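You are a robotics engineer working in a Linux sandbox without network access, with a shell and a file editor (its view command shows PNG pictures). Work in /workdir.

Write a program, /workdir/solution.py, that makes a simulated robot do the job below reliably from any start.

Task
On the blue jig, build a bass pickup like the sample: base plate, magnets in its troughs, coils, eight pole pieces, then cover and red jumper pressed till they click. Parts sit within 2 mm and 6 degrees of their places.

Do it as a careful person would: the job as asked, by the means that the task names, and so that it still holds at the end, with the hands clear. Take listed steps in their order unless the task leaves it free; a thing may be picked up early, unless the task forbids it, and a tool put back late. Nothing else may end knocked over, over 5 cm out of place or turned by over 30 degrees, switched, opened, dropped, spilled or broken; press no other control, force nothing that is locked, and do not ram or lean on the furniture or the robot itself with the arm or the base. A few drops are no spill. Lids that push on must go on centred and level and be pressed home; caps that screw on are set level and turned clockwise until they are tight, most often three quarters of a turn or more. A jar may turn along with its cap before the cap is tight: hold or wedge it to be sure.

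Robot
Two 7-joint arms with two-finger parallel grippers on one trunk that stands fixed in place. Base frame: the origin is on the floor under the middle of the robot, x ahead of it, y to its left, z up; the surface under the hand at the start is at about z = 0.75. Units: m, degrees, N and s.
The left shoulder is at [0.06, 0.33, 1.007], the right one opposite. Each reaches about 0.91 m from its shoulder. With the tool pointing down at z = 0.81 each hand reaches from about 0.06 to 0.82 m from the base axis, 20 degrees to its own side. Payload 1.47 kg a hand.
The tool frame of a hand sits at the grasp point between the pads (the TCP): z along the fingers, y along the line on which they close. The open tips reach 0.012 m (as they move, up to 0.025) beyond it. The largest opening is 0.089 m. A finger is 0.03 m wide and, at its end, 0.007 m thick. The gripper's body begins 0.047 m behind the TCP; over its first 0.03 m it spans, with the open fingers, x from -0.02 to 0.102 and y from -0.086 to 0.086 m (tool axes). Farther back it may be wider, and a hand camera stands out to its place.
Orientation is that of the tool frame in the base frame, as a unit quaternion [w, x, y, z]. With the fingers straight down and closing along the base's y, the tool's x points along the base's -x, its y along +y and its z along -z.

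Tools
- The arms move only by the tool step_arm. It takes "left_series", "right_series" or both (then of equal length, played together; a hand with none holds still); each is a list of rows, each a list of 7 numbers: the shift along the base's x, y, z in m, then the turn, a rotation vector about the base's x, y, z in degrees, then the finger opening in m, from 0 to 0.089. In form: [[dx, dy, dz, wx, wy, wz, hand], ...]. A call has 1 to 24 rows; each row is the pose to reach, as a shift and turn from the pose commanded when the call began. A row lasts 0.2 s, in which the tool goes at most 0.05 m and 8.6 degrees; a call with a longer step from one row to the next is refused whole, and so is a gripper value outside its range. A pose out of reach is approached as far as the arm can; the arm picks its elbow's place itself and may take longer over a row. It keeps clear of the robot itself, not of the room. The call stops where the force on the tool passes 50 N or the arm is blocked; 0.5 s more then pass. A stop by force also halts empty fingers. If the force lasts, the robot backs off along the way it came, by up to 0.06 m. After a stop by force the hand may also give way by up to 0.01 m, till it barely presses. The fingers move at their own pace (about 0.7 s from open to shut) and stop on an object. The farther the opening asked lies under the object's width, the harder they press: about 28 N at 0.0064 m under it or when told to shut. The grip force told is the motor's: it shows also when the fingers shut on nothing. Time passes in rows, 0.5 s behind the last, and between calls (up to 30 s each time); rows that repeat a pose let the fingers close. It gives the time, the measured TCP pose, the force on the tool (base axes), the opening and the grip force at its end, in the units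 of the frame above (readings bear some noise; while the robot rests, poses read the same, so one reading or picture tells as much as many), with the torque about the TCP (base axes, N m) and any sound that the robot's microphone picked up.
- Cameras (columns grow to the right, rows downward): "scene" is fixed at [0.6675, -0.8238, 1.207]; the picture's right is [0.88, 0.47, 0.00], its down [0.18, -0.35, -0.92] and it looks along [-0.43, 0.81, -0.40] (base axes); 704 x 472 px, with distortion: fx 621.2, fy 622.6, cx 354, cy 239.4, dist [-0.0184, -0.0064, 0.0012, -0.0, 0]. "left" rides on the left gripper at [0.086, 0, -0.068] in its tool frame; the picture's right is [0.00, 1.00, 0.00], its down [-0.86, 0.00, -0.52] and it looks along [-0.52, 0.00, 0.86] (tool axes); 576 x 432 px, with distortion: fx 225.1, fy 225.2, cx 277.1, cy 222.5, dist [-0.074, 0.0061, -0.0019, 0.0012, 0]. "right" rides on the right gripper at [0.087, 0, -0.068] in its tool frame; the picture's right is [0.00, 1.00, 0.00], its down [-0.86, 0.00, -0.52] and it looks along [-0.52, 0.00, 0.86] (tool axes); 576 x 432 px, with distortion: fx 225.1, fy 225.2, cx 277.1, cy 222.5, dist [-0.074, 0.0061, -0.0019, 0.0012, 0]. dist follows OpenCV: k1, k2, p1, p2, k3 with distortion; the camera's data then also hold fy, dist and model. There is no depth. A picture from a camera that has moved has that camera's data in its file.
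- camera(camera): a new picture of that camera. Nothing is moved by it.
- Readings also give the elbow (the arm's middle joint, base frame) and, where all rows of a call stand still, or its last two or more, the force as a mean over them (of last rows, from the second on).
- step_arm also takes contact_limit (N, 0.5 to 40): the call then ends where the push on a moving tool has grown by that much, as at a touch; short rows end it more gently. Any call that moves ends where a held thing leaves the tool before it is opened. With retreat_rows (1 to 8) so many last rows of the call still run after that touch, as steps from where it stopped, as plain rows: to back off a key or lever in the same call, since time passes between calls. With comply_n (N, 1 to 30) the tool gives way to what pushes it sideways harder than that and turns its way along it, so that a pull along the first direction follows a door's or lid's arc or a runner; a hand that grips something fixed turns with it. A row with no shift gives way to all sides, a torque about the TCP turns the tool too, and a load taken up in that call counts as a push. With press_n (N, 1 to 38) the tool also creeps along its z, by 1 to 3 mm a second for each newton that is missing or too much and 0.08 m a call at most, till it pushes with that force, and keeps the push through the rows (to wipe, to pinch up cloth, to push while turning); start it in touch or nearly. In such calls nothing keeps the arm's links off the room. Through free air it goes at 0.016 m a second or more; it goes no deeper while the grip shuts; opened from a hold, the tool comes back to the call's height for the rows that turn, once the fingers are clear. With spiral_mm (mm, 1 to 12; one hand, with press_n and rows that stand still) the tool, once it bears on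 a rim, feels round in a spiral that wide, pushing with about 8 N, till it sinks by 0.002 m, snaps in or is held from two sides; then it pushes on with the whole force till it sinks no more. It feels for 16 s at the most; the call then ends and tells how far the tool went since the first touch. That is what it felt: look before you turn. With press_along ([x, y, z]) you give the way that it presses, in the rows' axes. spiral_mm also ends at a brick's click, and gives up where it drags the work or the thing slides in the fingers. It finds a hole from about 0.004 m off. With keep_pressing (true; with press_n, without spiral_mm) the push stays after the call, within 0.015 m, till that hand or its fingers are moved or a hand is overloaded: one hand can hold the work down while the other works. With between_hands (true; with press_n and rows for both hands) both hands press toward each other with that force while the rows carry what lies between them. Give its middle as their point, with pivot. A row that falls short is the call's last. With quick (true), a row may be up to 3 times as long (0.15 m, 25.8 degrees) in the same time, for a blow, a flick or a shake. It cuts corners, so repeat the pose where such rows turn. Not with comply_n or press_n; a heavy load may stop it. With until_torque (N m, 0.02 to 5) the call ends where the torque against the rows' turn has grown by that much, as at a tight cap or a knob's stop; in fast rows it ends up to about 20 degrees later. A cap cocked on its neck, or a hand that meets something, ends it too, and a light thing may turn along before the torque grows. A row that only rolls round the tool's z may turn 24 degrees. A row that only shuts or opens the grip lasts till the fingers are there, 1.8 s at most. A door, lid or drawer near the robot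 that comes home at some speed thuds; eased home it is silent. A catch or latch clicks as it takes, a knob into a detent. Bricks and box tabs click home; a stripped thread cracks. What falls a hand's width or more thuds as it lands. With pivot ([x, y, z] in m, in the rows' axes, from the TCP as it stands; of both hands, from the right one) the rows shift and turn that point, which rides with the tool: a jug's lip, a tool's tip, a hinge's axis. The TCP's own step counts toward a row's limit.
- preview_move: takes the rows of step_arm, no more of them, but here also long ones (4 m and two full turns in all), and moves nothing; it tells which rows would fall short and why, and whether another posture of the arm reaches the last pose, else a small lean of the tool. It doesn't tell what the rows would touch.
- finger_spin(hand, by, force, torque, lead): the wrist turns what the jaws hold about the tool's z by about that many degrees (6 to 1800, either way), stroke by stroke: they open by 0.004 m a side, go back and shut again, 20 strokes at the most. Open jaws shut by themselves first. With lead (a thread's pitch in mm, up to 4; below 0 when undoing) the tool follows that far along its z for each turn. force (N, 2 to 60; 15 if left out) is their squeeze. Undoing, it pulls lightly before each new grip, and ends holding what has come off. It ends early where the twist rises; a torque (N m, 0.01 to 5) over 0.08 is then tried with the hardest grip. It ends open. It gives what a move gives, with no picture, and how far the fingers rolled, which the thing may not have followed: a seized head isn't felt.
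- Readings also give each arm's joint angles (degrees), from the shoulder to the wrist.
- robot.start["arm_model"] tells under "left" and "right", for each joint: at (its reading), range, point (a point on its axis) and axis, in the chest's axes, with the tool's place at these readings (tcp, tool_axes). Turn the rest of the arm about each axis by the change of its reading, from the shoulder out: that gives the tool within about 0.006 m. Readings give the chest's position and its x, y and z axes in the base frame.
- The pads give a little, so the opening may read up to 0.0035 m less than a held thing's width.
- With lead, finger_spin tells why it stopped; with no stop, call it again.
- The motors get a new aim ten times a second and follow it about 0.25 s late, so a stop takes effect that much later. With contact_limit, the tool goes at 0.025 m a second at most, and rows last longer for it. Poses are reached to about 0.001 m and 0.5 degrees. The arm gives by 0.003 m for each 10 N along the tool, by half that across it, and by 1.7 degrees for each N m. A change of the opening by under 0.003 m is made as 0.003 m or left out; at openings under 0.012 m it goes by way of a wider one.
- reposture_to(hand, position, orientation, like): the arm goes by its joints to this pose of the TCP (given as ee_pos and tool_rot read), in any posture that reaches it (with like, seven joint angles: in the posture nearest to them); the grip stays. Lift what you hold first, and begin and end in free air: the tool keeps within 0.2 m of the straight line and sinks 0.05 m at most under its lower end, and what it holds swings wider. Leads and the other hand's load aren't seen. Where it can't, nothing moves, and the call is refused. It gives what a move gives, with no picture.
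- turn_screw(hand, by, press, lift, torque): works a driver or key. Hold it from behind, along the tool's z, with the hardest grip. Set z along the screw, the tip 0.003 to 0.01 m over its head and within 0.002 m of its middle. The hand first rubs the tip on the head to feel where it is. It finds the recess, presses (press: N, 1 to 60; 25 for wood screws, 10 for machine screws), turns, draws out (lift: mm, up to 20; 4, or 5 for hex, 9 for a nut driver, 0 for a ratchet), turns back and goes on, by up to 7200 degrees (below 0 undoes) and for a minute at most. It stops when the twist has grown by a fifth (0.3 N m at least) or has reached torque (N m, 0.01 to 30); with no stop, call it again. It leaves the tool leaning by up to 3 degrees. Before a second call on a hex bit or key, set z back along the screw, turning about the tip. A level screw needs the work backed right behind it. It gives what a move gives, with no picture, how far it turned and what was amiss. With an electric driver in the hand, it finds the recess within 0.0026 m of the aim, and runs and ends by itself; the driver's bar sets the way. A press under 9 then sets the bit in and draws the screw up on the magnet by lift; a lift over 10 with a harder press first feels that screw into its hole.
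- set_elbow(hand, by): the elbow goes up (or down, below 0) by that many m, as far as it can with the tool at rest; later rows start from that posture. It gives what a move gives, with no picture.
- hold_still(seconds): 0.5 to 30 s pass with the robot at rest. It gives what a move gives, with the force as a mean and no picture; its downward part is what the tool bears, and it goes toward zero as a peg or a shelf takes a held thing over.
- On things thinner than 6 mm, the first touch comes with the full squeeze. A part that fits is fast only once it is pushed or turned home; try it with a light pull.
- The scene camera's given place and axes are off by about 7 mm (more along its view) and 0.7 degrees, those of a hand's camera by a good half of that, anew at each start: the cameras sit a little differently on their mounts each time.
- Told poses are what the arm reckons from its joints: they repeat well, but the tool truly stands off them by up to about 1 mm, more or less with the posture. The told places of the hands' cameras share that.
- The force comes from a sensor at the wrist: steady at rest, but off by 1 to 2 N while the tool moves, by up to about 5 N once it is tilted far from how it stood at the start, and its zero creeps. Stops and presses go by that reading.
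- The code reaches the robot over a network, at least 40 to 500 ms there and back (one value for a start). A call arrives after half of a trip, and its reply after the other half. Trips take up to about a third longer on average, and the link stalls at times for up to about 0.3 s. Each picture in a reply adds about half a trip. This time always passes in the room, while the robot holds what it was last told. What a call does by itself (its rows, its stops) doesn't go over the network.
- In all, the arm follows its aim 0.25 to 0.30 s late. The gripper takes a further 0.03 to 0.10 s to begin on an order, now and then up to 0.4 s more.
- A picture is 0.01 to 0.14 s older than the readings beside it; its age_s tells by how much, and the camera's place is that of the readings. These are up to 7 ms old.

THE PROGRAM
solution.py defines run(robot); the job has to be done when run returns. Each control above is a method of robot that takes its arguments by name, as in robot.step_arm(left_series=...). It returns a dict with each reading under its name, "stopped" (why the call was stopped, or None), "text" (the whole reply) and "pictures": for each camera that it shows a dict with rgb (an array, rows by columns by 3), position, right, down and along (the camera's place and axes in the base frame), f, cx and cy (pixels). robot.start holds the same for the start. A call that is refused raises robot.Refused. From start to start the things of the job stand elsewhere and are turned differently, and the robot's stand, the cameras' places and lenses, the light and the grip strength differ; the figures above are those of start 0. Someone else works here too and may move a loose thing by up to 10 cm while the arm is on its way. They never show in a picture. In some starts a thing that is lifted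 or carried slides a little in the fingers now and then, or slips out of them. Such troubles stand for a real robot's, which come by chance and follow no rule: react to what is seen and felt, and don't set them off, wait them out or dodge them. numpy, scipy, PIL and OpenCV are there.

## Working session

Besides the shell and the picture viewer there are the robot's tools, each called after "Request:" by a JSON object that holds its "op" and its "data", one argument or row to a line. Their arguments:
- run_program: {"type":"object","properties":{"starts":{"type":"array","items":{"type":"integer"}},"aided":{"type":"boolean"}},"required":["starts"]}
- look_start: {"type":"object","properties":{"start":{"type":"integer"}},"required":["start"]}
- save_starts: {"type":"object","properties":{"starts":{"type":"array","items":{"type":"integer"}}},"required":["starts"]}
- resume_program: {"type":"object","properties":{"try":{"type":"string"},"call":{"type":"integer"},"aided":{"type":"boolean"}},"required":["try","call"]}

Start 0 reads:
time: 0.0
left_ee_pos: [0.5515, 0.2228, 0.9926]
left_tool_rot: [0.001, 0.0, 1.0, -0.001]
left_force: [0.0, 0.0, 0.0]
left_wrist_torque: [0.0, 0.0, 0.0]
left_finger_gap: 0.0888
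left_grip_force: 0.1
left_joint angles: [120.0, -31.2, -92.4, 104.5, -32.2, 76.3, -144.3]
left_elbow: [0.1831, 0.4369, 1.2561]
right_ee_pos: [0.4256, -0.1815, 1.0592]
right_tool_rot: [0.0, 0.0, 1.0, 0.0]
right_force: [0.0, 0.0, 0.0]
right_wrist_torque: [0.0, 0.0, 0.0]
right_finger_gap: 0.0888
right_grip_force: 0.1
right_joint angles: [83.0, -27.7, -48.6, 117.8, -20.7, 81.9, -139.0]
right_elbow: [0.0861, -0.439, 1.283]
chest position: [-0.0, -0.0001, 1.0069]
chest axes: [[1.0, -0.0002, 0.0], [0.0002, 1.0, 0.0], [0.0, 0.0, 1.0]]
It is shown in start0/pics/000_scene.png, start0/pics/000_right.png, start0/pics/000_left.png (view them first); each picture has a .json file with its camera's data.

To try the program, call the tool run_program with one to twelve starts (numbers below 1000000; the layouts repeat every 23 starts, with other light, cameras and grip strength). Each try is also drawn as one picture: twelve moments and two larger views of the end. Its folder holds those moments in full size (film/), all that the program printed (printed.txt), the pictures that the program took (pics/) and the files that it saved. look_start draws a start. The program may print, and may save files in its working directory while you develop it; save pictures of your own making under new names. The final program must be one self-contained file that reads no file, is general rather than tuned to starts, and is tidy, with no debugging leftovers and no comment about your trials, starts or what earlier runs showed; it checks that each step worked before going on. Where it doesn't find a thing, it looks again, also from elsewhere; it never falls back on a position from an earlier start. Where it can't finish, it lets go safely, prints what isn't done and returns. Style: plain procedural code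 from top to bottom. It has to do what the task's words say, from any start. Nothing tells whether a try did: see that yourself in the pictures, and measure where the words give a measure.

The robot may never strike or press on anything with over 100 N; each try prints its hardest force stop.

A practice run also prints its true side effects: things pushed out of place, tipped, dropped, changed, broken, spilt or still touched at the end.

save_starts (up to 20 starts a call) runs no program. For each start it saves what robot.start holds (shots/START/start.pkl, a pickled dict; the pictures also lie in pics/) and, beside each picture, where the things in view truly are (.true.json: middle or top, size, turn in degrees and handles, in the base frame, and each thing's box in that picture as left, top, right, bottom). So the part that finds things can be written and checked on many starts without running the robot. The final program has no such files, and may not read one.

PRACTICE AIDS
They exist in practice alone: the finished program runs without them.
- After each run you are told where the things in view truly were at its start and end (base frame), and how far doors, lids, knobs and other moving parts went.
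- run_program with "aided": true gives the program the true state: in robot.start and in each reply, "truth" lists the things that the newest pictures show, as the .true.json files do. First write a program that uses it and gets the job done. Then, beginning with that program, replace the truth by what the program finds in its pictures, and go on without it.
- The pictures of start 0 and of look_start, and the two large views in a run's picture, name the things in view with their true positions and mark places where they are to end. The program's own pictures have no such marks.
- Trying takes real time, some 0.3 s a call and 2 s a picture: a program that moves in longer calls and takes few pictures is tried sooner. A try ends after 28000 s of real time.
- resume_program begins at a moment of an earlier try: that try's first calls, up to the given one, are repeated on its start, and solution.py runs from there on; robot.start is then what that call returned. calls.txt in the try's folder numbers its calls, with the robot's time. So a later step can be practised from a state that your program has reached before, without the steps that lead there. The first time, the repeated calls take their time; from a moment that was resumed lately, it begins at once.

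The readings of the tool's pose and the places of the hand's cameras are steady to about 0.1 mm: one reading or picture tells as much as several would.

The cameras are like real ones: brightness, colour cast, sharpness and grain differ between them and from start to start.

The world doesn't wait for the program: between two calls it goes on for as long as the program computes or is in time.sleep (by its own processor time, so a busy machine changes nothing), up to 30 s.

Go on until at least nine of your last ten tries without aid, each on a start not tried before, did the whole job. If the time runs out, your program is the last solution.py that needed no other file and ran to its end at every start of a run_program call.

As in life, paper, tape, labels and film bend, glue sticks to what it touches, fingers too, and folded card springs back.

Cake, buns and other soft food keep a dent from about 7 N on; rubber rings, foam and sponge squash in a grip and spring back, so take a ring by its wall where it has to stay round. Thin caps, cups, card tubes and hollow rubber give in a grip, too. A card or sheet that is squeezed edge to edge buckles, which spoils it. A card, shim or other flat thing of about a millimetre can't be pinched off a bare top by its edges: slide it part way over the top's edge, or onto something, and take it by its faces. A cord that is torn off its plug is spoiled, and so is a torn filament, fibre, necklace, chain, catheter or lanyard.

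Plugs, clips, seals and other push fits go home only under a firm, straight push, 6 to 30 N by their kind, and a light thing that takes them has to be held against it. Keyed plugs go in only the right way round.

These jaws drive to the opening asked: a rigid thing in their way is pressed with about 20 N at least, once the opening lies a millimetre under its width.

```bash
cd /workdir; ls -laR . | head -50; cat start0/pics/*.json; nproc; free -g; python3 -c "import cv2, scipy, numpy; print(cv2.__version__, scipy.__version__, numpy.__version__)"
```

```text
.:
total 16
drwxr-xr-x  4 agent agent 4096 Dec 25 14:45 .
drwxr-xr-x 22 root  root  4096 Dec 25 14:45 ..
drwxr-xr-x  2 agent agent 4096 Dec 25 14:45 pics
drwxr-xr-x  3 agent agent 4096 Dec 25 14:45 start0

./pics:
total 8
drwxr-xr-x 2 agent agent 4096 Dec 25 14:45 .
drwxr-xr-x 4 agent agent 4096 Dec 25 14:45 ..

./start0:
total 12
drwxr-xr-x 3 agent agent 4096 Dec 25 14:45 .
drwxr-xr-x 4 agent agent 4096 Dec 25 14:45 ..
drwxr-xr-x 2 agent agent 4096 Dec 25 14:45 pics

./start0/pics:
total 1196
drwxr-xr-x 2 agent agent   4096 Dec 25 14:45 .
drwxr-xr-x 3 agent agent   4096 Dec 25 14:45 ..
-rw-r--r-- 1 agent agent    275 Jan  1  1970 000_left.json
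-rw-r--r-- 1 agent agent 336500 Jan  1  1970 000_left.png
-rw-r--r-- 1 agent agent    273 Jan  1  1970 000_right.json
-rw-r--r-- 1 agent agent 338924 Jan  1  1970 000_right.png
-rw-r--r-- 1 agent agent    272 Jan  1  1970 000_scene.json
-rw-r--r-- 1 agent agent 521232 Jan  1  1970 000_scene.png
{"position": [0.4651, 0.2222, 1.0603], "right": [-0.0006, 1.0, -0.0018], "down": [0.8549, 0.0015, 0.5188], "along": [0.5188, -0.0012, -0.8549], "f": 225.1, "cx": 277.1, "cy": 222.5, "fy": 225.2, "dist": [-0.074, 0.0061, -0.0019, 0.0012, 0], "model": "radial", "age_s": 0.036}{"position": [0.3382, -0.181, 1.1256], "right": [0.0001, 1.0, -0.0009], "down": [0.8552, 0.0003, 0.5183], "along": [0.5183, -0.001, -0.8552], "f": 225.1, "cx": 277.1, "cy": 222.5, "fy": 225.2, "dist": [-0.074, 0.0061, -0.0019, 0.0012, 0], "model": "radial", "age_s": 0.027}{"position": [0.6675, -0.8238, 1.207], "right": [0.8845, 0.4665, 0.0], "down": [0.1846, -0.35, -0.9184], "along": [-0.4284, 0.8124, -0.3956], "f": 621.2, "cx": 354.0, "cy": 239.4, "fy": 622.6, "dist": [-0.0184, -0.0064, 0.0012, -0.0, 0], "model": "radial", "age_s": 0.042}2
               total        used        free      shared  buff/cache   available
Mem:               3           0           3           0           0           3
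Swap:              0           0           0
4.12.0 1.16.1 2.3.5
```

View /workdir/start0/pics/000_scene.png

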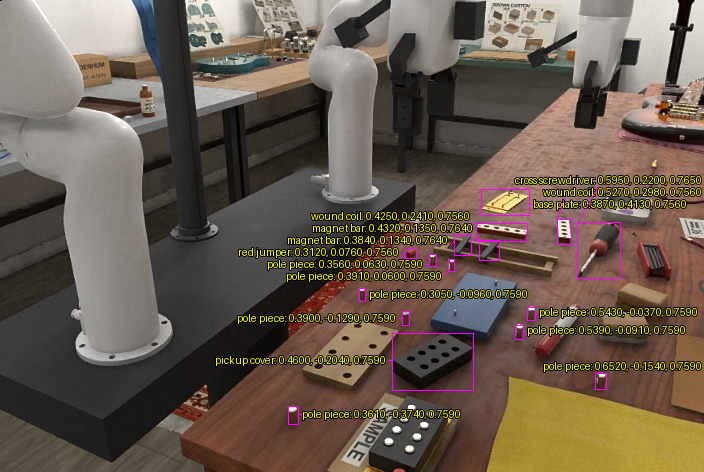

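View /workdir/start0/pics/000_right.png

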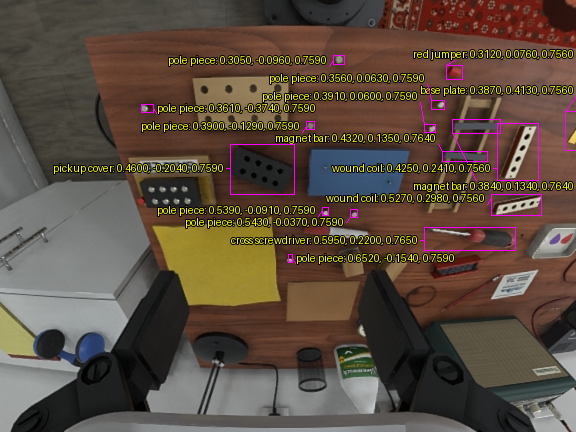

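View /workdir/start0/pics/000_left.png

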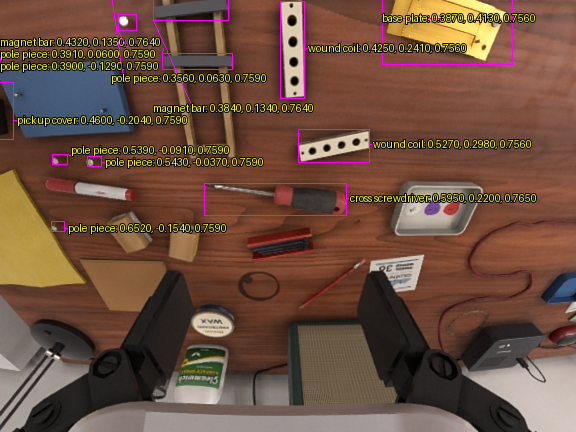

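Request:
{"op": "save_starts", "data": {
  "starts": [0,1,2,3,4,5,6,7,8,9,10,11,12,13,14,15,16,17,18,19]
}}

```text
shots/0: start.pkl, pics/000_scene.true.json, pics/000_right.true.json, pics/000_left.true.json
shots/1: start.pkl, pics/000_scene.true.json, pics/000_right.true.json, pics/000_left.true.json
shots/2: start.pkl, pics/000_scene.true.json, pics/000_right.true.json, pics/000_left.true.json
shots/3: start.pkl, pics/000_scene.true.json, pics/000_right.true.json, pics/000_left.true.json
shots/4: start.pkl, pics/000_scene.true.json, pics/000_right.true.json, pics/000_left.true.json
shots/5: start.pkl, pics/000_scene.true.json, pics/000_right.true.json, pics/000_left.true.json
shots/6: start.pkl, pics/000_scene.true.json, pics/000_right.true.json, pics/000_left.true.json
shots/7: start.pkl, pics/000_scene.true.json, pics/000_right.true.json, pics/000_left.true.json
shots/8: start.pkl, pics/000_scene.true.json, pics/000_right.true.json, pics/000_left.true.json
shots/9: start.pkl, pics/000_scene.true.json, pics/000_right.true.json, pics/000_left.true.json
shots/10: start.pkl, pics/000_scene.true.json, pics/000_right.true.json, pics/000_left.true.json
shots/11: start.pkl, pics/000_scene.true.json, pics/000_right.true.json, pics/000_left.true.json
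shots/12: start.pkl, pics/000_scene.true.json, pics/000_right.true.json, pics/000_left.true.json
shots/13: start.pkl, pics/000_scene.true.json, pics/000_right.true.json, pics/000_left.true.json
shots/14: start.pkl, pics/000_scene.true.json, pics/000_right.true.json, pics/000_left.true.json
shots/15: start.pkl, pics/000_scene.true.json, pics/000_right.true.json, pics/000_left.true.json
shots/16: start.pkl, pics/000_scene.true.json, pics/000_right.true.json, pics/000_left.true.json
shots/17: start.pkl, pics/000_scene.true.json, pics/000_right.true.json, pics/000_left.true.json
shots/18: start.pkl, pics/000_scene.true.json, pics/000_right.true.json, pics/000_left.true.json
shots/19: start.pkl, pics/000_scene.true.json, pics/000_right.true.json, pics/000_left.true.json
```

Request:
{"op": "save_starts", "data": {
  "starts": [20,21,22]
}}

```text
shots/20: start.pkl, pics/000_scene.true.json, pics/000_right.true.json, pics/000_left.true.json
shots/21: start.pkl, pics/000_scene.true.json, pics/000_right.true.json, pics/000_left.true.json
shots/22: start.pkl, pics/000_scene.true.json, pics/000_right.true.json, pics/000_left.true.json
```

```bash
cd /workdir; ls shots/0 shots/0/pics; cat shots/0/pics/000_scene.true.json; echo; python3 -c "
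import pickle
s=pickle.load(open('shots/0/start.pkl','rb'))
for k,v in s.items():
    if k=='pictures':
        for c,p in v.items(): print(c,{a:(b.shape if a=='rgb' else b) for a,b in p.items()})
    else: print(k,':',v)
"
```

```text
shots/0:
pics
start.pkl

shots/0/pics:
000_left.json
000_left.png
000_left.true.json
000_right.json
000_right.png
000_right.true.json
000_scene.json
000_scene.png
000_scene.true.json
{"time_s": 0.0, "things": [{"name": "base plate", "centre": [0.387, 0.413, 0.756], "size": [0.13, 0.05, 0.012], "yaw": 81.0, "tilt": 0, "foot_top_z": [0.75, 0.762], "box": [481, 189, 529, 215]}, {"name": "magnet bar", "centre": [0.432, 0.135, 0.764], "size": [0.076, 0.01, 0.005], "yaw": -92.0, "tilt": 0, "foot_top_z": [0.762, 0.767], "box": [479, 240, 499, 260]}, {"name": "wound coil", "centre": [0.527, 0.298, 0.756], "size": [0.09, 0.021, 0.013], "yaw": -78.0, "tilt": 0, "foot_top_z": [0.75, 0.763], "box": [557, 219, 571, 244]}, {"name": "magnet bar", "centre": [0.384, 0.134, 0.764], "size": [0.076, 0.01, 0.005], "yaw": -87.0, "tilt": 0, "foot_top_z": [0.762, 0.767], "box": [454, 235, 471, 255]}, {"name": "wound coil", "centre": [0.425, 0.241, 0.756], "size": [0.09, 0.021, 0.013], "yaw": -176.0, "tilt": 0, "foot_top_z": [0.75, 0.763], "box": [476, 223, 527, 241]}, {"name": "pole piece", "centre": [0.305, -0.096, 0.759], "size": [0.01, 0.01, 0.018], "yaw": 104.0, "tilt": 0, "foot_top_z": [0.75, 0.768], "box": [359, 288, 365, 301]}, {"name": "pole piece", "centre": [0.361, -0.374, 0.759], "size": [0.01, 0.01, 0.018], "yaw": -117.0, "tilt": 0, "foot_top_z": [0.75, 0.768], "box": [288, 406, 298, 424]}, {"name": "pole piece", "centre": [0.391, 0.06, 0.759], "size": [0.01, 0.01, 0.018], "yaw": -154.0, "tilt": 0, "foot_top_z": [0.75, 0.768], "box": [448, 259, 454,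 271]}, {"name": "pole piece", "centre": [0.652, -0.154, 0.759], "size": [0.01, 0.01, 0.018], "yaw": -129.0, "tilt": 0, "foot_top_z": [0.75, 0.768], "box": [595, 373, 606, 389]}, {"name": "pole piece", "centre": [0.39, -0.129, 0.759], "size": [0.01, 0.01, 0.018], "yaw": 106.0, "tilt": 0, "foot_top_z": [0.75, 0.768], "box": [402, 311, 409, 325]}, {"name": "pole piece", "centre": [0.539, -0.091, 0.759], "size": [0.01, 0.01, 0.018], "yaw": 91.0, "tilt": 0, "foot_top_z": [0.75, 0.768], "box": [515, 325, 523, 339]}, {"name": "pole piece", "centre": [0.356, 0.063, 0.759], "size": [0.01, 0.01, 0.018], "yaw": -21.0, "tilt": 0, "foot_top_z": [0.75, 0.768], "box": [429, 254, 436, 266]}, {"name": "pole piece", "centre": [0.543, -0.037, 0.759], "size": [0.01, 0.01, 0.018], "yaw": 125.0, "tilt": 0, "foot_top_z": [0.75, 0.768], "box": [527, 307, 535, 320]}, {"name": "pickup cover", "centre": [0.46, -0.204, 0.759], "size": [0.096, 0.048, 0.018], "yaw": -112.0, "tilt": 0, "foot_top_z": [0.75, 0.768], "box": [392, 333, 473, 390]}, {"name": "red jumper", "centre": [0.312, 0.076, 0.756], "size": [0.012, 0.012, 0.015], "yaw": 75.0, "tilt": 90, "foot_top_z": [0.75, 0.762], "box": [405, 249, 416, 258]}, {"name": "cross screwdriver", "centre": [0.595, 0.22, 0.765], "size": [0.204, 0.034, 0.031], "yaw": -97.0, "tilt": 0, "foot_top_z": [0.75, 0.781], "handles": [[0.602, 0.276, 0.765]], "box": [577, 222, 620, 278]}]}
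stopped : None
text : time: 0.0
left_ee_pos: [0.5515, 0.2228, 0.9926]
left_tool_rot: [0.001, 0.0, 1.0, -0.001]
left_force: [0.0, 0.0, 0.0]
left_wrist_torque: [0.0, 0.0, 0.0]
left_finger_gap: 0.0888
left_grip_force: 0.1
left_joint angles: [120.0, -31.2, -92.4, 104.5, -32.2, 76.3, -144.3]
left_elbow: [0.1831, 0.4369, 1.2561]
right_ee_pos: [0.4256, -0.1815, 1.0592]
right_tool_rot: [0.0, 0.0, 1.0, 0.0]
right_force: [0.0, 0.0, 0.0]
right_wrist_torque: [0.0, 0.0, 0.0]
right_finger_gap: 0.0888
right_grip_force: 0.1
right_joint angles: [83.0, -27.7, -48.6, 117.8, -20.7, 81.9, -139.0]
right_elbow: [0.0861, -0.439, 1.283]
chest position: [-0.0, -0.0001, 1.0069]
chest axes: [[1.0, -0.0002, 0.0], [0.0002, 1.0, 0.0], [0.0, 0.0, 1.0]]
time : 0.0
left_ee_pos : [0.5515, 0.2228, 0.9926]
left_tool_rot : [0.001, 0.0, 1.0, -0.001]
left_force : [0.0, 0.0, 0.0]
left_wrist_torque : [0.0, 0.0, 0.0]
left_finger_gap : 0.0888
left_grip_force : 0.1
left_joint angles : [120.0, -31.2, -92.4, 104.5, -32.2, 76.3, -144.3]
left_elbow : [0.1831, 0.4369, 1.2561]
right_ee_pos : [0.4256, -0.1815, 1.0592]
right_tool_rot : [0.0, 0.0, 1.0, 0.0]
right_force : [0.0, 0.0, 0.0]
right_wrist_torque : [0.0, 0.0, 0.0]
right_finger_gap : 0.0888
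right_grip_force : 0.1
right_joint angles : [83.0, -27.7, -48.6, 117.8, -20.7, 81.9, -139.0]
right_elbow : [0.0861, -0.439, 1.283]
chest position : [-0.0, -0.0001, 1.0069]
chest axes : [[1.0, -0.0002, 0.0], [0.0002, 1.0, 0.0], [0.0, 0.0, 1.0]]
scene {'position': array([ 0.6675, -0.8238,  1.207 ]), 'right': array([0.8845, 0.4665, 0.    ]), 'down': array([ 0.1846, -0.35  , -0.9184]), 'along': array([-0.4284,  0.8124, -0.3956]), 'f': 621.2, 'cx': 354.0, 'cy': 239.4, 'fy': 622.6, 'dist': array([-0.0184, -0.0064,  0.0012, -0.    ,  0.    ]), 'model': 'radial', 'age_s': 0.042, 'rgb': (472, 704, 3)}
right {'position': array([ 0.3382, -0.181 ,  1.1256]), 'right': array([ 1.e-04,  1.e+00, -9.e-04]), 'down': array([8.552e-01, 3.000e-04, 5.183e-01]), 'along': array([ 0.5183, -0.001 , -0.8552]), 'f': 225.1, 'cx': 277.1, 'cy': 222.5, 'fy': 225.2, 'dist': array([-0.074 ,  0.0061, -0.0019,  0.0012,  0.    ]), 'model': 'radial', 'age_s': 0.027, 'rgb': (432, 576, 3)}
left {'position': array([0.4651, 0.2222, 1.0603]), 'right': array([-6.0e-04,  1.0e+00, -1.8e-03]), 'down': array([0.8549, 0.0015, 0.5188]), 'along': array([ 0.5188, -0.0012, -0.8549]), 'f': 225.1, 'cx': 277.1, 'cy': 222.5, 'fy': 225.2, 'dist': array([-0.074 ,  0.0061, -0.0019,  0.0012,  0.    ]), 'model': 'radial', 'age_s': 0.036, 'rgb': (432, 576, 3)}
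arm_model : {'left': {'at': [120.04, -31.23, -92.45, 104.54, -32.19, 76.25, -144.32], 'range': [[-175.0, 175.0], [-116.0, 118.0], [-175.0, 175.0], [-3.0, 181.0], [-175.0, 175.0], [-95.0, 178.0], [-175.0, 175.0]], 'point': [[0.06, 0.33, 0.0], [0.06, 0.33, 0.0], [0.1361, 0.4615, 0.2505], [0.1824, 0.4369, 0.2494], [0.4896, 0.2676, 0.2322], [0.4896, 0.2676, 0.2322], [0.5514, 0.2231, 0.1353]], 'axis': [[0.0, 0.0, -1.0], [0.8657, -0.5006, 0.0], [-0.2596, -0.4489, -0.855], [0.3907, 0.7609, -0.5181], [-0.7897, 0.5662, 0.2362], [0.5826, 0.8127, -0.0005], [-0.0009, 0.0013, 1.0]], 'slides': [False, False, False, False, False, False, False], 'tcp': [0.5516, 0.223, -0.0145], 'tool_axes': [[-1.0, -0.0008, -0.0009], [-0.0008, 1.0, -0.0013], [0.0009, -0.0013, -1.0]]}, 'right': {'at': [83.02, -27.7, -48.6, 117.82, -20.67, 81.86, -139.04], 'range': [[-175.0, 175.0], [-116.0, 118.0], [-175.0, 175.0], [-3.0, 181.0], [-175.0, 175.0], [-95.0, 178.0], [-175.0, 175.0]], 'point': [[0.06, -0.33, 0.0], [0.06, -0.33, 0.0], [0.0434, -0.4652, 0.2594], [0.0863, -0.4395, 0.2756], [0.368, -0.2312, 0.299], [0.368, -0.2312, 0.299], [0.4255, -0.1814, 0.202]], 'axis': [[0.0, 0.0, 1.0], [-0.9926, 0.1215, 0.0], [-0.0565, -0.4614, 0.8854], [-0.5757, 0.7396, 0.3487], [0.7478, 0.6487, -0.1413], [-0.6554, 0.7553, -0.0009], [0.0008, -0.0004, -1.0]], 'slides': [False, False, False, False, False, False, False], 'tcp': [0.4256, -0.1815, 0.0522], 'tool_axes': [[-1.0, 0.0001, -0.0008], [0.0001, 1.0, -0.0004], [0.0008, -0.0004, -1.0]]}}
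```

View /workdir/shots/0/pics/000_scene.png

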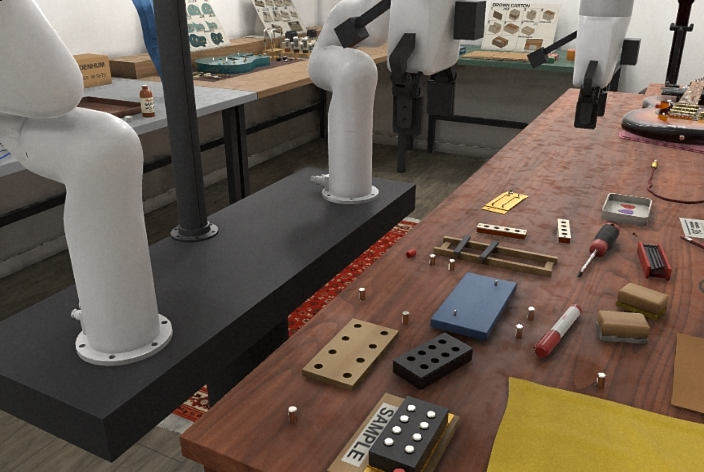

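```bash
cd /workdir; mkdir -p v; cat > mont.py <<'E'
import sys, cv2, numpy as np
def mont(files, cols, out, scale=1.0):
    ims=[cv2.imread(f) if isinstance(f,str) else f for f in files]
    ims=[cv2.resize(i,None,fx=scale,fy=scale,interpolation=cv2.INTER_CUBIC if scale>1 else cv2.INTER_AREA) for i in ims]
    h=max(i.shape[0] for i in ims); w=max(i.shape[1] for i in ims)
    rows=(len(ims)+cols-1)//cols
    M=np.zeros((rows*h,cols*w,3),np.uint8)
    for k,i in enumerate(ims):
        M[k//cols*h:k//cols*h+i.shape[0],k%cols*w:k%cols*w+i.shape[1]]=i
    cv2.imwrite(out,M)
if __name__=='__main__':
    mont(sys.argv[4:],int(sys.argv[2]),sys.argv[1],float(sys.argv[3]))
E
python3 mont.py v/a.png 3 0.9 shots/{1,2,3,4,5,6}/pics/000_scene.png
python3 - <<'E'
import json,glob
for s in range(23):
    th={}
    for c in ['scene','left','right']:
        for t in json.load(open(f'shots/{s}/pics/000_{c}.true.json'))['things']:
            th[(t['name'],tuple(t['centre']))]=t
    print('==',s)
    names=sorted(set(k[0] for k in th))
    for n in names:
        L=[t for k,t in th.items() if k[0]==n]
        print('  ',n,L[0]['size'],L[0]['foot_top_z'],' '.join(f"({t['centre'][0]:.2f},{t['centre'][1]:.2f}|{t['yaw']:.0f}{'/%d'%t['tilt'] if t['tilt'] else ''})" if n!='pole piece' else f"({t['centre'][0]:.2f},{t['centre'][1]:.2f}{'/%d'%t['tilt'] if t['tilt'] else ''})" for t in L))
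E
```

```text
== 0
   base plate [0.13, 0.05, 0.012] [0.75, 0.762] (0.39,0.41|81)
   cross screwdriver [0.204, 0.034, 0.031] [0.75, 0.781] (0.59,0.22|-97)
   magnet bar [0.076, 0.01, 0.005] [0.762, 0.767] (0.43,0.14|-92) (0.38,0.13|-87)
   pickup cover [0.096, 0.048, 0.018] [0.75, 0.768] (0.46,-0.20|-112)
   pole piece [0.01, 0.01, 0.018] [0.75, 0.768] (0.30,-0.10) (0.36,-0.37) (0.39,0.06) (0.65,-0.15) (0.39,-0.13) (0.54,-0.09) (0.36,0.06) (0.54,-0.04)
   red jumper [0.012, 0.012, 0.015] [0.75, 0.762] (0.31,0.08|75/90)
   wound coil [0.09, 0.021, 0.013] [0.75, 0.763] (0.53,0.30|-78) (0.42,0.24|-176)
== 1
   base plate [0.13, 0.05, 0.012] [0.75, 0.786] (0.81,0.14|130/11)
   magnet bar [0.076, 0.01, 0.005] [0.762, 0.767] (0.72,0.11|-135) (0.68,0.14|-130)
   pickup cover [0.096, 0.048, 0.018] [0.75, 0.768] (0.50,-0.16|-119)
   pole piece [0.01, 0.01, 0.018] [0.75, 0.768] (0.75,-0.03) (0.57,-0.19) (0.62,0.12) (0.33,-0.23) (0.33,-0.10) (0.64,-0.12) (0.34,-0.15) (0.26,-0.17)
   pole rack [0.135, 0.07, 0.009] [0.75, 0.759] (0.41,-0.10|-135)
   red jumper [0.012, 0.012, 0.015] [0.75, 0.762] (0.51,0.04|55/90)
   wound coil [0.09, 0.021, 0.013] [0.75, 0.763] (0.82,0.16|-138) (0.74,0.26|-17)
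== 2
   base plate [0.13, 0.05, 0.012] [0.75, 0.762] (0.55,0.79|-81)
   blue jig [0.16, 0.08, 0.024] [0.75, 0.774] (0.52,0.46|-90)
   magnet bar [0.076, 0.01, 0.005] [0.762, 0.767] (0.48,0.64|-92) (0.43,0.64|-87)
   pickup cover [0.096, 0.048, 0.018] [0.75, 0.768] (0.38,0.41|93)
   pole piece [0.01, 0.01, 0.018] [0.75, 0.768] (0.59,0.34) (0.43,0.46) (0.52,0.57) (0.45,0.37) (0.40,0.10) (0.42,0.56) (0.51,0.33) (0.35,0.15)
   red jumper [0.012, 0.012, 0.015] [0.75, 0.762] (0.46,0.57|37/90)
   wound coil [0.09, 0.021, 0.013] [0.75, 0.763] (0.42,0.74|122) (0.56,0.89|1)
== 3
   base plate [0.13, 0.05, 0.012] [0.75, 0.781] (0.84,0.20|170/10)
   magnet bar [0.076, 0.01, 0.005] [0.762, 0.767] (0.73,0.12|-135) (0.69,0.15|-130)
   pickup cover [0.096, 0.048, 0.018] [0.75, 0.768] (0.54,-0.21|-110)
   pole piece [0.01, 0.01, 0.018] [0.75, 0.768] (0.70,0.04) (0.63,-0.00) (0.45,-0.04) (0.33,-0.24) (0.59,-0.02) (0.58,-0.05) (0.53,-0.06) (0.69,-0.14)
   pole rack [0.135, 0.07, 0.009] [0.75, 0.759] (0.45,-0.13|-135)
   red jumper [0.012, 0.012, 0.015] [0.75, 0.762] (0.64,-0.22|151/90)
   wound coil [0.09, 0.021, 0.013] [0.75, 0.763] (0.61,0.06|177) (0.83,0.16|-161)
== 4
   base plate [0.13, 0.05, 0.012] [0.75, 0.778] (0.84,0.39|-75/7)
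   magnet bar [0.076, 0.01, 0.005] [0.762, 0.767] (0.73,0.27|-146) (0.70,0.30|-141)
   pickup cover [0.096, 0.048, 0.018] [0.75, 0.768] (0.55,-0.07|-153)
   pole piece [0.01, 0.01, 0.018] [0.75, 0.768] (0.59,0.10) (0.48,-0.06) (0.60,0.15) (0.66,0.17) (0.55,0.16) (0.55,0.09) (0.54,0.20) (0.53,0.00)
   pole rack [0.135, 0.07, 0.009] [0.75, 0.759] (0.45,0.01|-135)
   red jumper [0.012, 0.012, 0.015] [0.75, 0.762] (0.52,0.17|-56/90)
   wound coil [0.09, 0.021, 0.013] [0.75, 0.763] (0.91,0.26|25) (0.83,0.31|-141)
== 5
   base plate [0.13, 0.05, 0.012] [0.75, 0.783] (0.81,0.35|-16/9)
   magnet bar [0.076, 0.01, 0.005] [0.762, 0.767] (0.72,0.22|-140) (0.69,0.25|-135)
   mounted sample [0.136, 0.09, 0.034] [0.75, 0.784] (0.44,-0.17|-135)
   pickup cover [0.096, 0.048, 0.018] [0.75, 0.768] (0.56,-0.07|-125)
   pole piece [0.01, 0.01, 0.018] [0.748, 0.761] (0.39,0.01/90) (0.56,0.08) (0.49,0.14) (0.37,-0.11) (0.64,0.22) (0.60,0.11) (0.32,-0.07) (0.48,0.10)
   red jumper [0.012, 0.012, 0.015] [0.75, 0.762] (0.56,0.14|-27/90)
   wound coil [0.09, 0.021, 0.013] [0.75, 0.763] (0.88,0.24|86) (0.84,0.34|-128)
== 6
   base plate [0.13, 0.05, 0.012] [0.75, 0.784] (0.73,0.43|-120/9)
   magnet bar [0.076, 0.01, 0.005] [0.762, 0.767] (0.65,0.19|-93) (0.60,0.19|-88)
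   pickup cover [0.096, 0.048, 0.018] [0.75, 0.768] (0.75,-0.14|-93)
   pole piece [0.01, 0.01, 0.018] [0.75, 0.768] (0.61,0.04) (0.65,-0.34) (0.57,-0.08) (0.72,-0.22) (0.56,-0.30) (0.56,-0.01) (0.69,-0.11) (0.69,0.13)
   pole rack [0.135, 0.07, 0.009] [0.75, 0.759] (0.61,-0.18|-90)
   red jumper [0.012, 0.012, 0.015] [0.75, 0.762] (0.74,0.27|-19/90)
   wound coil [0.09, 0.021, 0.013] [0.75, 0.763] (0.71,0.41|-57) (0.58,0.30|-65)
== 7
   base plate [0.13, 0.05, 0.012] [0.75, 0.762] (0.88,0.23|-72)
   magnet bar [0.076, 0.01, 0.005] [0.762, 0.767] (0.69,0.10|-143) (0.66,0.14|-138)
   pickup cover [0.096, 0.048, 0.018] [0.75, 0.768] (0.50,-0.19|-48)
   pole piece [0.01, 0.01, 0.018] [0.75, 0.768] (0.71,-0.18) (0.32,-0.22) (0.58,0.06) (0.34,-0.16) (0.50,0.07) (0.50,0.03) (0.55,-0.02) (0.33,-0.18)
   pole rack [0.135, 0.07, 0.009] [0.75, 0.759] (0.41,-0.10|-135)
   red jumper [0.012, 0.012, 0.015] [0.75, 0.762] (0.67,0.23|-125/90)
   wound coil [0.09, 0.021, 0.013] [0.75, 0.763] (0.82,0.11|-36) (0.73,0.23|-45)
== 8
   base plate [0.13, 0.05, 0.012] [0.75, 0.777] (0.80,0.20|-142/7)
   magnet bar [0.076, 0.01, 0.005] [0.762, 0.767] (0.69,0.03|-144) (0.67,0.07|-139)
   pickup cover [0.096, 0.048, 0.018] [0.75, 0.768] (0.51,-0.24|-139)
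   pole piece [0.01, 0.01, 0.018] [0.75, 0.768] (0.51,-0.09) (0.54,0.04) (0.47,-0.08) (0.35,-0.30) (0.47,-0.03) (0.67,-0.15) (0.51,-0.17) (0.35,-0.25)
   pole rack [0.135, 0.07, 0.009] [0.75, 0.759] (0.41,-0.17|-135)
   red jumper [0.012, 0.012, 0.015] [0.75, 0.762] (0.53,-0.04|-125/90)
   wound coil [0.09, 0.021, 0.013] [0.75, 0.763] (0.81,0.07|140) (0.72,0.16|-11)
== 9
   base plate [0.13, 0.05, 0.012] [0.75, 0.762] (0.65,0.33|179)
   magnet bar [0.076, 0.01, 0.005] [0.762, 0.767] (0.62,0.21|-90) (0.57,0.21|-85)
   pickup cover [0.096, 0.048, 0.018] [0.75, 0.768] (0.64,-0.13|-94)
   pole piece [0.01, 0.01, 0.018] [0.75, 0.768] (0.56,0.07) (0.51,-0.24) (0.59,-0.05) (0.57,0.03) (0.54,0.04) (0.56,-0.04) (0.49,-0.03) (0.57,-0.25)
   pole rack [0.135, 0.07, 0.009] [0.75, 0.759] (0.56,-0.13|-90)
   red jumper [0.012, 0.012, 0.015] [0.75, 0.762] (0.53,0.29|-120/90)
   wound coil [0.09, 0.021, 0.013] [0.75, 0.763] (0.51,0.44|50) (0.62,0.46|-52)
== 10
   base plate [0.13, 0.05, 0.012] [0.75, 0.78] (0.77,0.30|-94/9)
   magnet bar [0.076, 0.01, 0.005] [0.762, 0.767] (0.71,0.15|-137) (0.68,0.18|-132)
   pickup cover [0.096, 0.048, 0.018] [0.75, 0.768] (0.51,-0.19|-90)
   pole piece [0.01, 0.01, 0.018] [0.75, 0.768] (0.48,0.02) (0.55,0.04) (0.49,-0.04) (0.33,-0.25) (0.56,0.13) (0.67,-0.10) (0.69,0.08) (0.58,0.03)
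   pole rack [0.135, 0.07, 0.009] [0.75, 0.759] (0.41,-0.10|-135)
   red jumper [0.012, 0.012, 0.015] [0.75, 0.762] (0.37,-0.20|-158/90)
   wound coil [0.09, 0.021, 0.013] [0.75, 0.763] (0.73,0.29|121) (0.87,0.23|-109)
== 11
   base plate [0.13, 0.05, 0.012] [0.75, 0.762] (0.68,0.39|8)
   magnet bar [0.076, 0.01, 0.005] [0.762, 0.767] (0.57,0.20|-96) (0.52,0.20|-91)
   parts rest [0.06, 0.2, 0.012] [0.75, 0.762] (0.58,0.20|-93)
   pickup cover [0.096, 0.048, 0.018] [0.75, 0.768] (0.68,-0.11|-94)
   pole piece [0.01, 0.01, 0.018] [0.75, 0.768] (0.73,0.16) (0.54,0.10) (0.73,-0.13) (0.56,0.05) (0.55,-0.01) (0.51,0.01) (0.62,-0.06) (0.59,-0.28)
   red jumper [0.012, 0.012, 0.015] [0.75, 0.762] (0.76,0.18|98/90)
   wound coil [0.09, 0.021, 0.013] [0.75, 0.763] (0.58,0.28|14) (0.53,0.40|1)
== 12
   base plate [0.13, 0.05, 0.012] [0.75, 0.762] (0.62,0.15|45)
   magnet bar [0.076, 0.01, 0.005] [0.762, 0.767] (0.77,0.19|-138) (0.73,0.22|-133)
   mounted sample [0.136, 0.09, 0.034] [0.75, 0.784] (0.47,-0.20|-135)
   pickup cover [0.096, 0.048, 0.018] [0.75, 0.768] (0.61,-0.11|-129)
   pole piece [0.01, 0.01, 0.018] [0.75, 0.768] (0.55,0.08) (0.61,-0.04) (0.43,0.01) (0.35,-0.11) (0.63,0.07) (0.37,-0.07) (0.52,-0.12) (0.56,0.05)
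   red jumper [0.012, 0.012, 0.015] [0.75, 0.762] (0.81,0.01|68/90)
   wound coil [0.09, 0.021, 0.013] [0.75, 0.763] (0.91,0.40|-142) (0.88,0.27|-73)
== 13
   base plate [0.13, 0.05, 0.012] [0.75, 0.776] (0.88,0.24|157/8)
   magnet bar [0.076, 0.01, 0.005] [0.762, 0.767] (0.76,0.16|-138) (0.73,0.20|-133)
   pickup cover [0.096, 0.048, 0.018] [0.75, 0.768] (0.60,-0.20|-148)
   pole piece [0.01, 0.01, 0.018] [0.75, 0.768] (0.83,-0.03) (0.59,0.08) (0.52,-0.17) (0.43,-0.17) (0.55,-0.03) (0.59,0.02) (0.61,0.12) (0.63,-0.01)
   pole rack [0.135, 0.07, 0.009] [0.75, 0.759] (0.48,-0.10|-135)
   red jumper [0.012, 0.012, 0.015] [0.75, 0.762] (0.64,0.05|26/90)
   wound coil [0.09, 0.021, 0.013] [0.75, 0.763] (0.69,0.11|-57) (0.83,0.28|-179)
== 14
   base plate [0.13, 0.05, 0.012] [0.75, 0.778] (0.80,0.21|45/7)
   magnet bar [0.076, 0.01, 0.005] [0.762, 0.767] (0.71,0.20|-131) (0.67,0.23|-126)
   pickup cover [0.096, 0.048, 0.018] [0.75, 0.768] (0.55,-0.05|-136)
   pole piece [0.01, 0.01, 0.018] [0.75, 0.768] (0.37,0.03) (0.51,0.10) (0.32,-0.09) (0.38,-0.08) (0.50,-0.04) (0.69,-0.01) (0.53,0.12) (0.56,0.16)
   pole rack [0.135, 0.07, 0.009] [0.75, 0.759] (0.45,0.01|-135)
   red jumper [0.012, 0.012, 0.015] [0.75, 0.762] (0.56,-0.13|23/90)
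   wound coil [0.09, 0.021, 0.013] [0.75, 0.763] (0.91,0.32|-113) (0.75,0.31|-128)
== 15
   base plate [0.13, 0.05, 0.012] [0.75, 0.778] (0.88,0.19|60/7)
   magnet bar [0.076, 0.01, 0.005] [0.762, 0.767] (0.74,0.13|-154) (0.72,0.17|-149)
   pickup cover [0.096, 0.048, 0.018] [0.75, 0.768] (0.48,-0.16|47)
   pole piece [0.01, 0.01, 0.018] [0.75, 0.768] (0.50,0.02) (0.58,-0.16) (0.60,0.05) (0.41,-0.00) (0.33,-0.23) (0.32,-0.17) (0.60,0.12) (0.50,0.09)
   pole rack [0.135, 0.07, 0.009] [0.75, 0.759] (0.41,-0.10|-135)
   red jumper [0.012, 0.012, 0.015] [0.75, 0.762] (0.63,-0.22|-93/90)
   wound coil [0.09, 0.021, 0.013] [0.75, 0.763] (0.91,0.25|-174) (0.76,0.26|-18)
== 16
   base plate [0.13, 0.05, 0.012] [0.75, 0.777] (0.76,0.27|-29/6)
   magnet bar [0.076, 0.01, 0.005] [0.762, 0.767] (0.73,0.13|-148) (0.70,0.17|-143)
   mounted sample [0.136, 0.09, 0.034] [0.75, 0.784] (0.40,-0.28|-135)
   pickup cover [0.096, 0.048, 0.018] [0.75, 0.768] (0.53,-0.20|-143)
   pole piece [0.01, 0.01, 0.018] [0.75, 0.768] (0.65,-0.09) (0.48,-0.14) (0.40,-0.04/90) (0.50,0.04) (0.30,-0.12) (0.54,0.06) (0.62,-0.13) (0.35,-0.17)
   red jumper [0.012, 0.012, 0.015] [0.75, 0.762] (0.58,0.05|-3/90)
   wound coil [0.09, 0.021, 0.013] [0.75, 0.763] (0.86,0.15|19) (0.81,0.23|-130)
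== 17
   base plate [0.13, 0.05, 0.012] [0.75, 0.776] (0.86,0.19|-122/9)
   magnet bar [0.076, 0.01, 0.005] [0.762, 0.767] (0.72,0.08|-145) (0.69,0.12|-140)
   pickup cover [0.096, 0.048, 0.018] [0.75, 0.768] (0.56,-0.22|-120)
   pole piece [0.01, 0.01, 0.018] [0.75, 0.768] (0.56,-0.07) (0.71,-0.27) (0.62,0.01) (0.54,0.04) (0.61,0.09) (0.35,-0.17) (0.34,-0.22) (0.43,-0.05)
   pole rack [0.135, 0.07, 0.009] [0.75, 0.759] (0.45,-0.13|-135)
   red jumper [0.012, 0.012, 0.015] [0.75, 0.762] (0.59,-0.02|141/90)
   wound coil [0.09, 0.021, 0.013] [0.75, 0.763] (0.79,0.28|-116) (0.81,0.17|-102)
== 18
   base plate [0.13, 0.05, 0.012] [0.75, 0.762] (0.64,0.31|112)
   magnet bar [0.076, 0.01, 0.005] [0.762, 0.767] (0.60,0.02|-105) (0.55,0.03|-100)
   pickup cover [0.096, 0.048, 0.018] [0.75, 0.768] (0.67,-0.32|-80)
   pole piece [0.01, 0.01, 0.018] [0.75, 0.768] (0.80,-0.07) (0.59,-0.12) (0.54,-0.12) (0.74,-0.28) (0.58,-0.23) (0.52,-0.49) (0.50,-0.42) (0.74,-0.14)
   pole rack [0.135, 0.07, 0.009] [0.75, 0.759] (0.56,-0.33|-90)
   red jumper [0.012, 0.012, 0.015] [0.75, 0.762] (0.56,-0.46|-53/90)
   wound coil [0.09, 0.021, 0.013] [0.75, 0.763] (0.67,0.17|165) (0.55,0.14|98)
== 19
   base plate [0.13, 0.05, 0.012] [0.75, 0.762] (0.51,0.04|46)
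   magnet bar [0.076, 0.01, 0.005] [0.762, 0.767] (0.71,0.12|-135) (0.68,0.15|-130)
   mounted sample [0.136, 0.09, 0.034] [0.75, 0.784] (0.40,-0.28|-135)
   pickup cover [0.096, 0.048, 0.018] [0.75, 0.768] (0.50,-0.17|-71)
   pole piece [0.01, 0.01, 0.018] [0.75, 0.768] (0.56,-0.00) (0.66,0.08) (0.51,-0.03) (0.60,0.09) (0.28,-0.15) (0.64,-0.21) (0.71,-0.18) (0.35,-0.07)
   red jumper [0.012, 0.012, 0.015] [0.75, 0.762] (0.57,-0.15|102/90)
   wound coil [0.09, 0.021, 0.013] [0.75, 0.763] (0.90,0.24|163) (0.75,0.25|-179)
== 20
   base plate [0.13, 0.05, 0.012] [0.75, 0.762] (0.58,0.31|-37)
   magnet bar [0.076, 0.01, 0.005] [0.762, 0.767] (0.58,0.03|-90) (0.53,0.03|-85)
   parts rest [0.06, 0.2, 0.012] [0.75, 0.762] (0.59,0.03|-87)
   pickup cover [0.096, 0.048, 0.018] [0.75, 0.768] (0.54,-0.09|162)
   pole piece [0.01, 0.01, 0.018] [0.75, 0.768] (0.49,-0.35) (0.60,-0.22) (0.76,-0.25) (0.55,-0.23) (0.71,-0.33) (0.57,-0.16) (0.62,-0.32) (0.51,-0.22)
   red jumper [0.012, 0.012, 0.015] [0.75, 0.762] (0.72,0.06|3/90)
   wound coil [0.09, 0.021, 0.013] [0.75, 0.763] (0.70,0.29|-63) (0.64,0.14|153)
== 21
   base plate [0.13, 0.05, 0.012] [0.75, 0.776] (0.70,0.36|-127/6)
   magnet bar [0.076, 0.01, 0.005] [0.762, 0.767] (0.66,0.06|-90) (0.61,0.06|-85)
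   pickup cover [0.096, 0.048, 0.018] [0.75, 0.768] (0.74,-0.28|-163)
   pole piece [0.01, 0.01, 0.018] [0.75, 0.768] (0.79,-0.01) (0.71,-0.20) (0.79,-0.06) (0.59,-0.07) (0.55,-0.25) (0.60,-0.42) (0.60,-0.37) (0.62,-0.04)
   pole rack [0.135, 0.07, 0.009] [0.75, 0.759] (0.61,-0.28|-90)
   red jumper [0.012, 0.012, 0.015] [0.75, 0.762] (0.57,-0.18|164/90)
   wound coil [0.09, 0.021, 0.013] [0.75, 0.763] (0.78,0.37|-55) (0.61,0.24|-24)
== 22
   base plate [0.13, 0.05, 0.012] [0.75, 0.762] (0.93,0.27|67)
   magnet bar [0.076, 0.01, 0.005] [0.762, 0.767] (0.72,0.18|-134) (0.68,0.21|-129)
   mounted sample [0.136, 0.09, 0.034] [0.75, 0.784] (0.44,-0.24|-135)
   pickup cover [0.096, 0.048, 0.018] [0.75, 0.768] (0.55,-0.13|-138)
   pole piece [0.01, 0.01, 0.018] [0.75, 0.768] (0.57,0.05) (0.54,-0.02) (0.67,-0.09) (0.33,-0.22) (0.67,-0.18) (0.52,0.03) (0.72,-0.04) (0.51,-0.03)
   red jumper [0.012, 0.012, 0.015] [0.75, 0.762] (0.60,0.15|115/90)
   wound coil [0.09, 0.021, 0.013] [0.75, 0.763] (0.88,0.17|-147) (0.79,0.22|-40)
```

View /workdir/v/a.png

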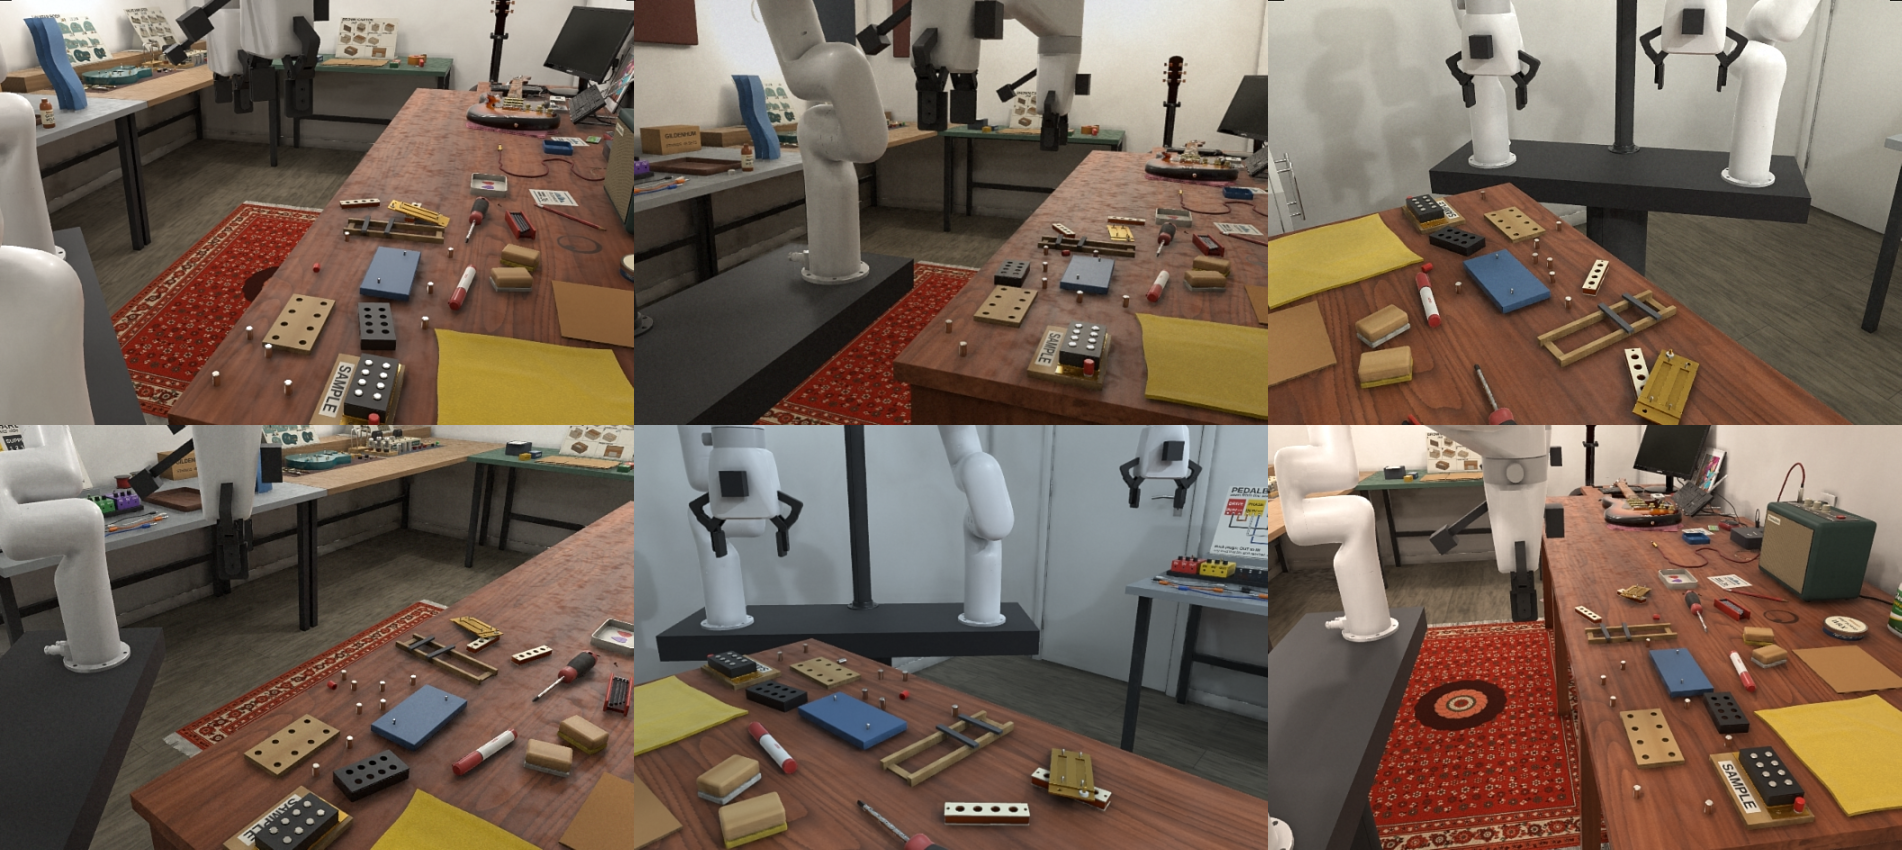

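Request:
{"op": "look_start", "data": {
  "start": 5
}}

```text
time: 0.0
left_ee_pos: [0.2699, 0.6713, 1.0551]
left_tool_rot: [0.0, 0.0, 1.0, -0.001]
left_force: [0.0, 0.0, 0.0]
left_wrist_torque: [0.0, 0.0, 0.0]
left_finger_gap: 0.0888
left_grip_force: 0.0
left_joint angles: [-98.4, -18.9, 34.1, 118.0, 10.7, 78.1, 112.0]
left_elbow: [0.097, 0.281, 1.2981]
right_ee_pos: [0.5098, -0.0992, 0.9916]
right_tool_rot: [0.001, -0.002, 1.0, -0.001]
right_force: [0.0, 0.0, 0.0]
right_wrist_torque: [0.0, 0.0, 0.0]
right_finger_gap: 0.0888
right_grip_force: 0.0
right_joint angles: [1.7, 6.6, 26.8, 105.7, -3.3, 68.3, -150.7]
right_elbow: [0.1399, -0.3042, 1.2928]
chest position: [-0.0, -0.0, 1.0068]
chest axes: [[1.0, 0.0002, 0.0], [-0.0002, 1.0, 0.0], [0.0, 0.0, 1.0]]
pictures: runs/003_start5/pics/000_scene.png, runs/003_start5/pics/000_right.png, runs/003_start5/pics/000_left.png
```

```bash
cd /workdir; python3 mont.py v/a.png 3 0.9 shots/{7,8,9,10,11,12}/pics/000_scene.png;  python3 mont.py v/b.png 3 0.9 shots/{13,14,15,16,17,18}/pics/000_scene.png; python3 mont.py v/c.png 2 0.9 shots/{19,20,21,22}/pics/000_scene.png
```

```text
(no output)
```

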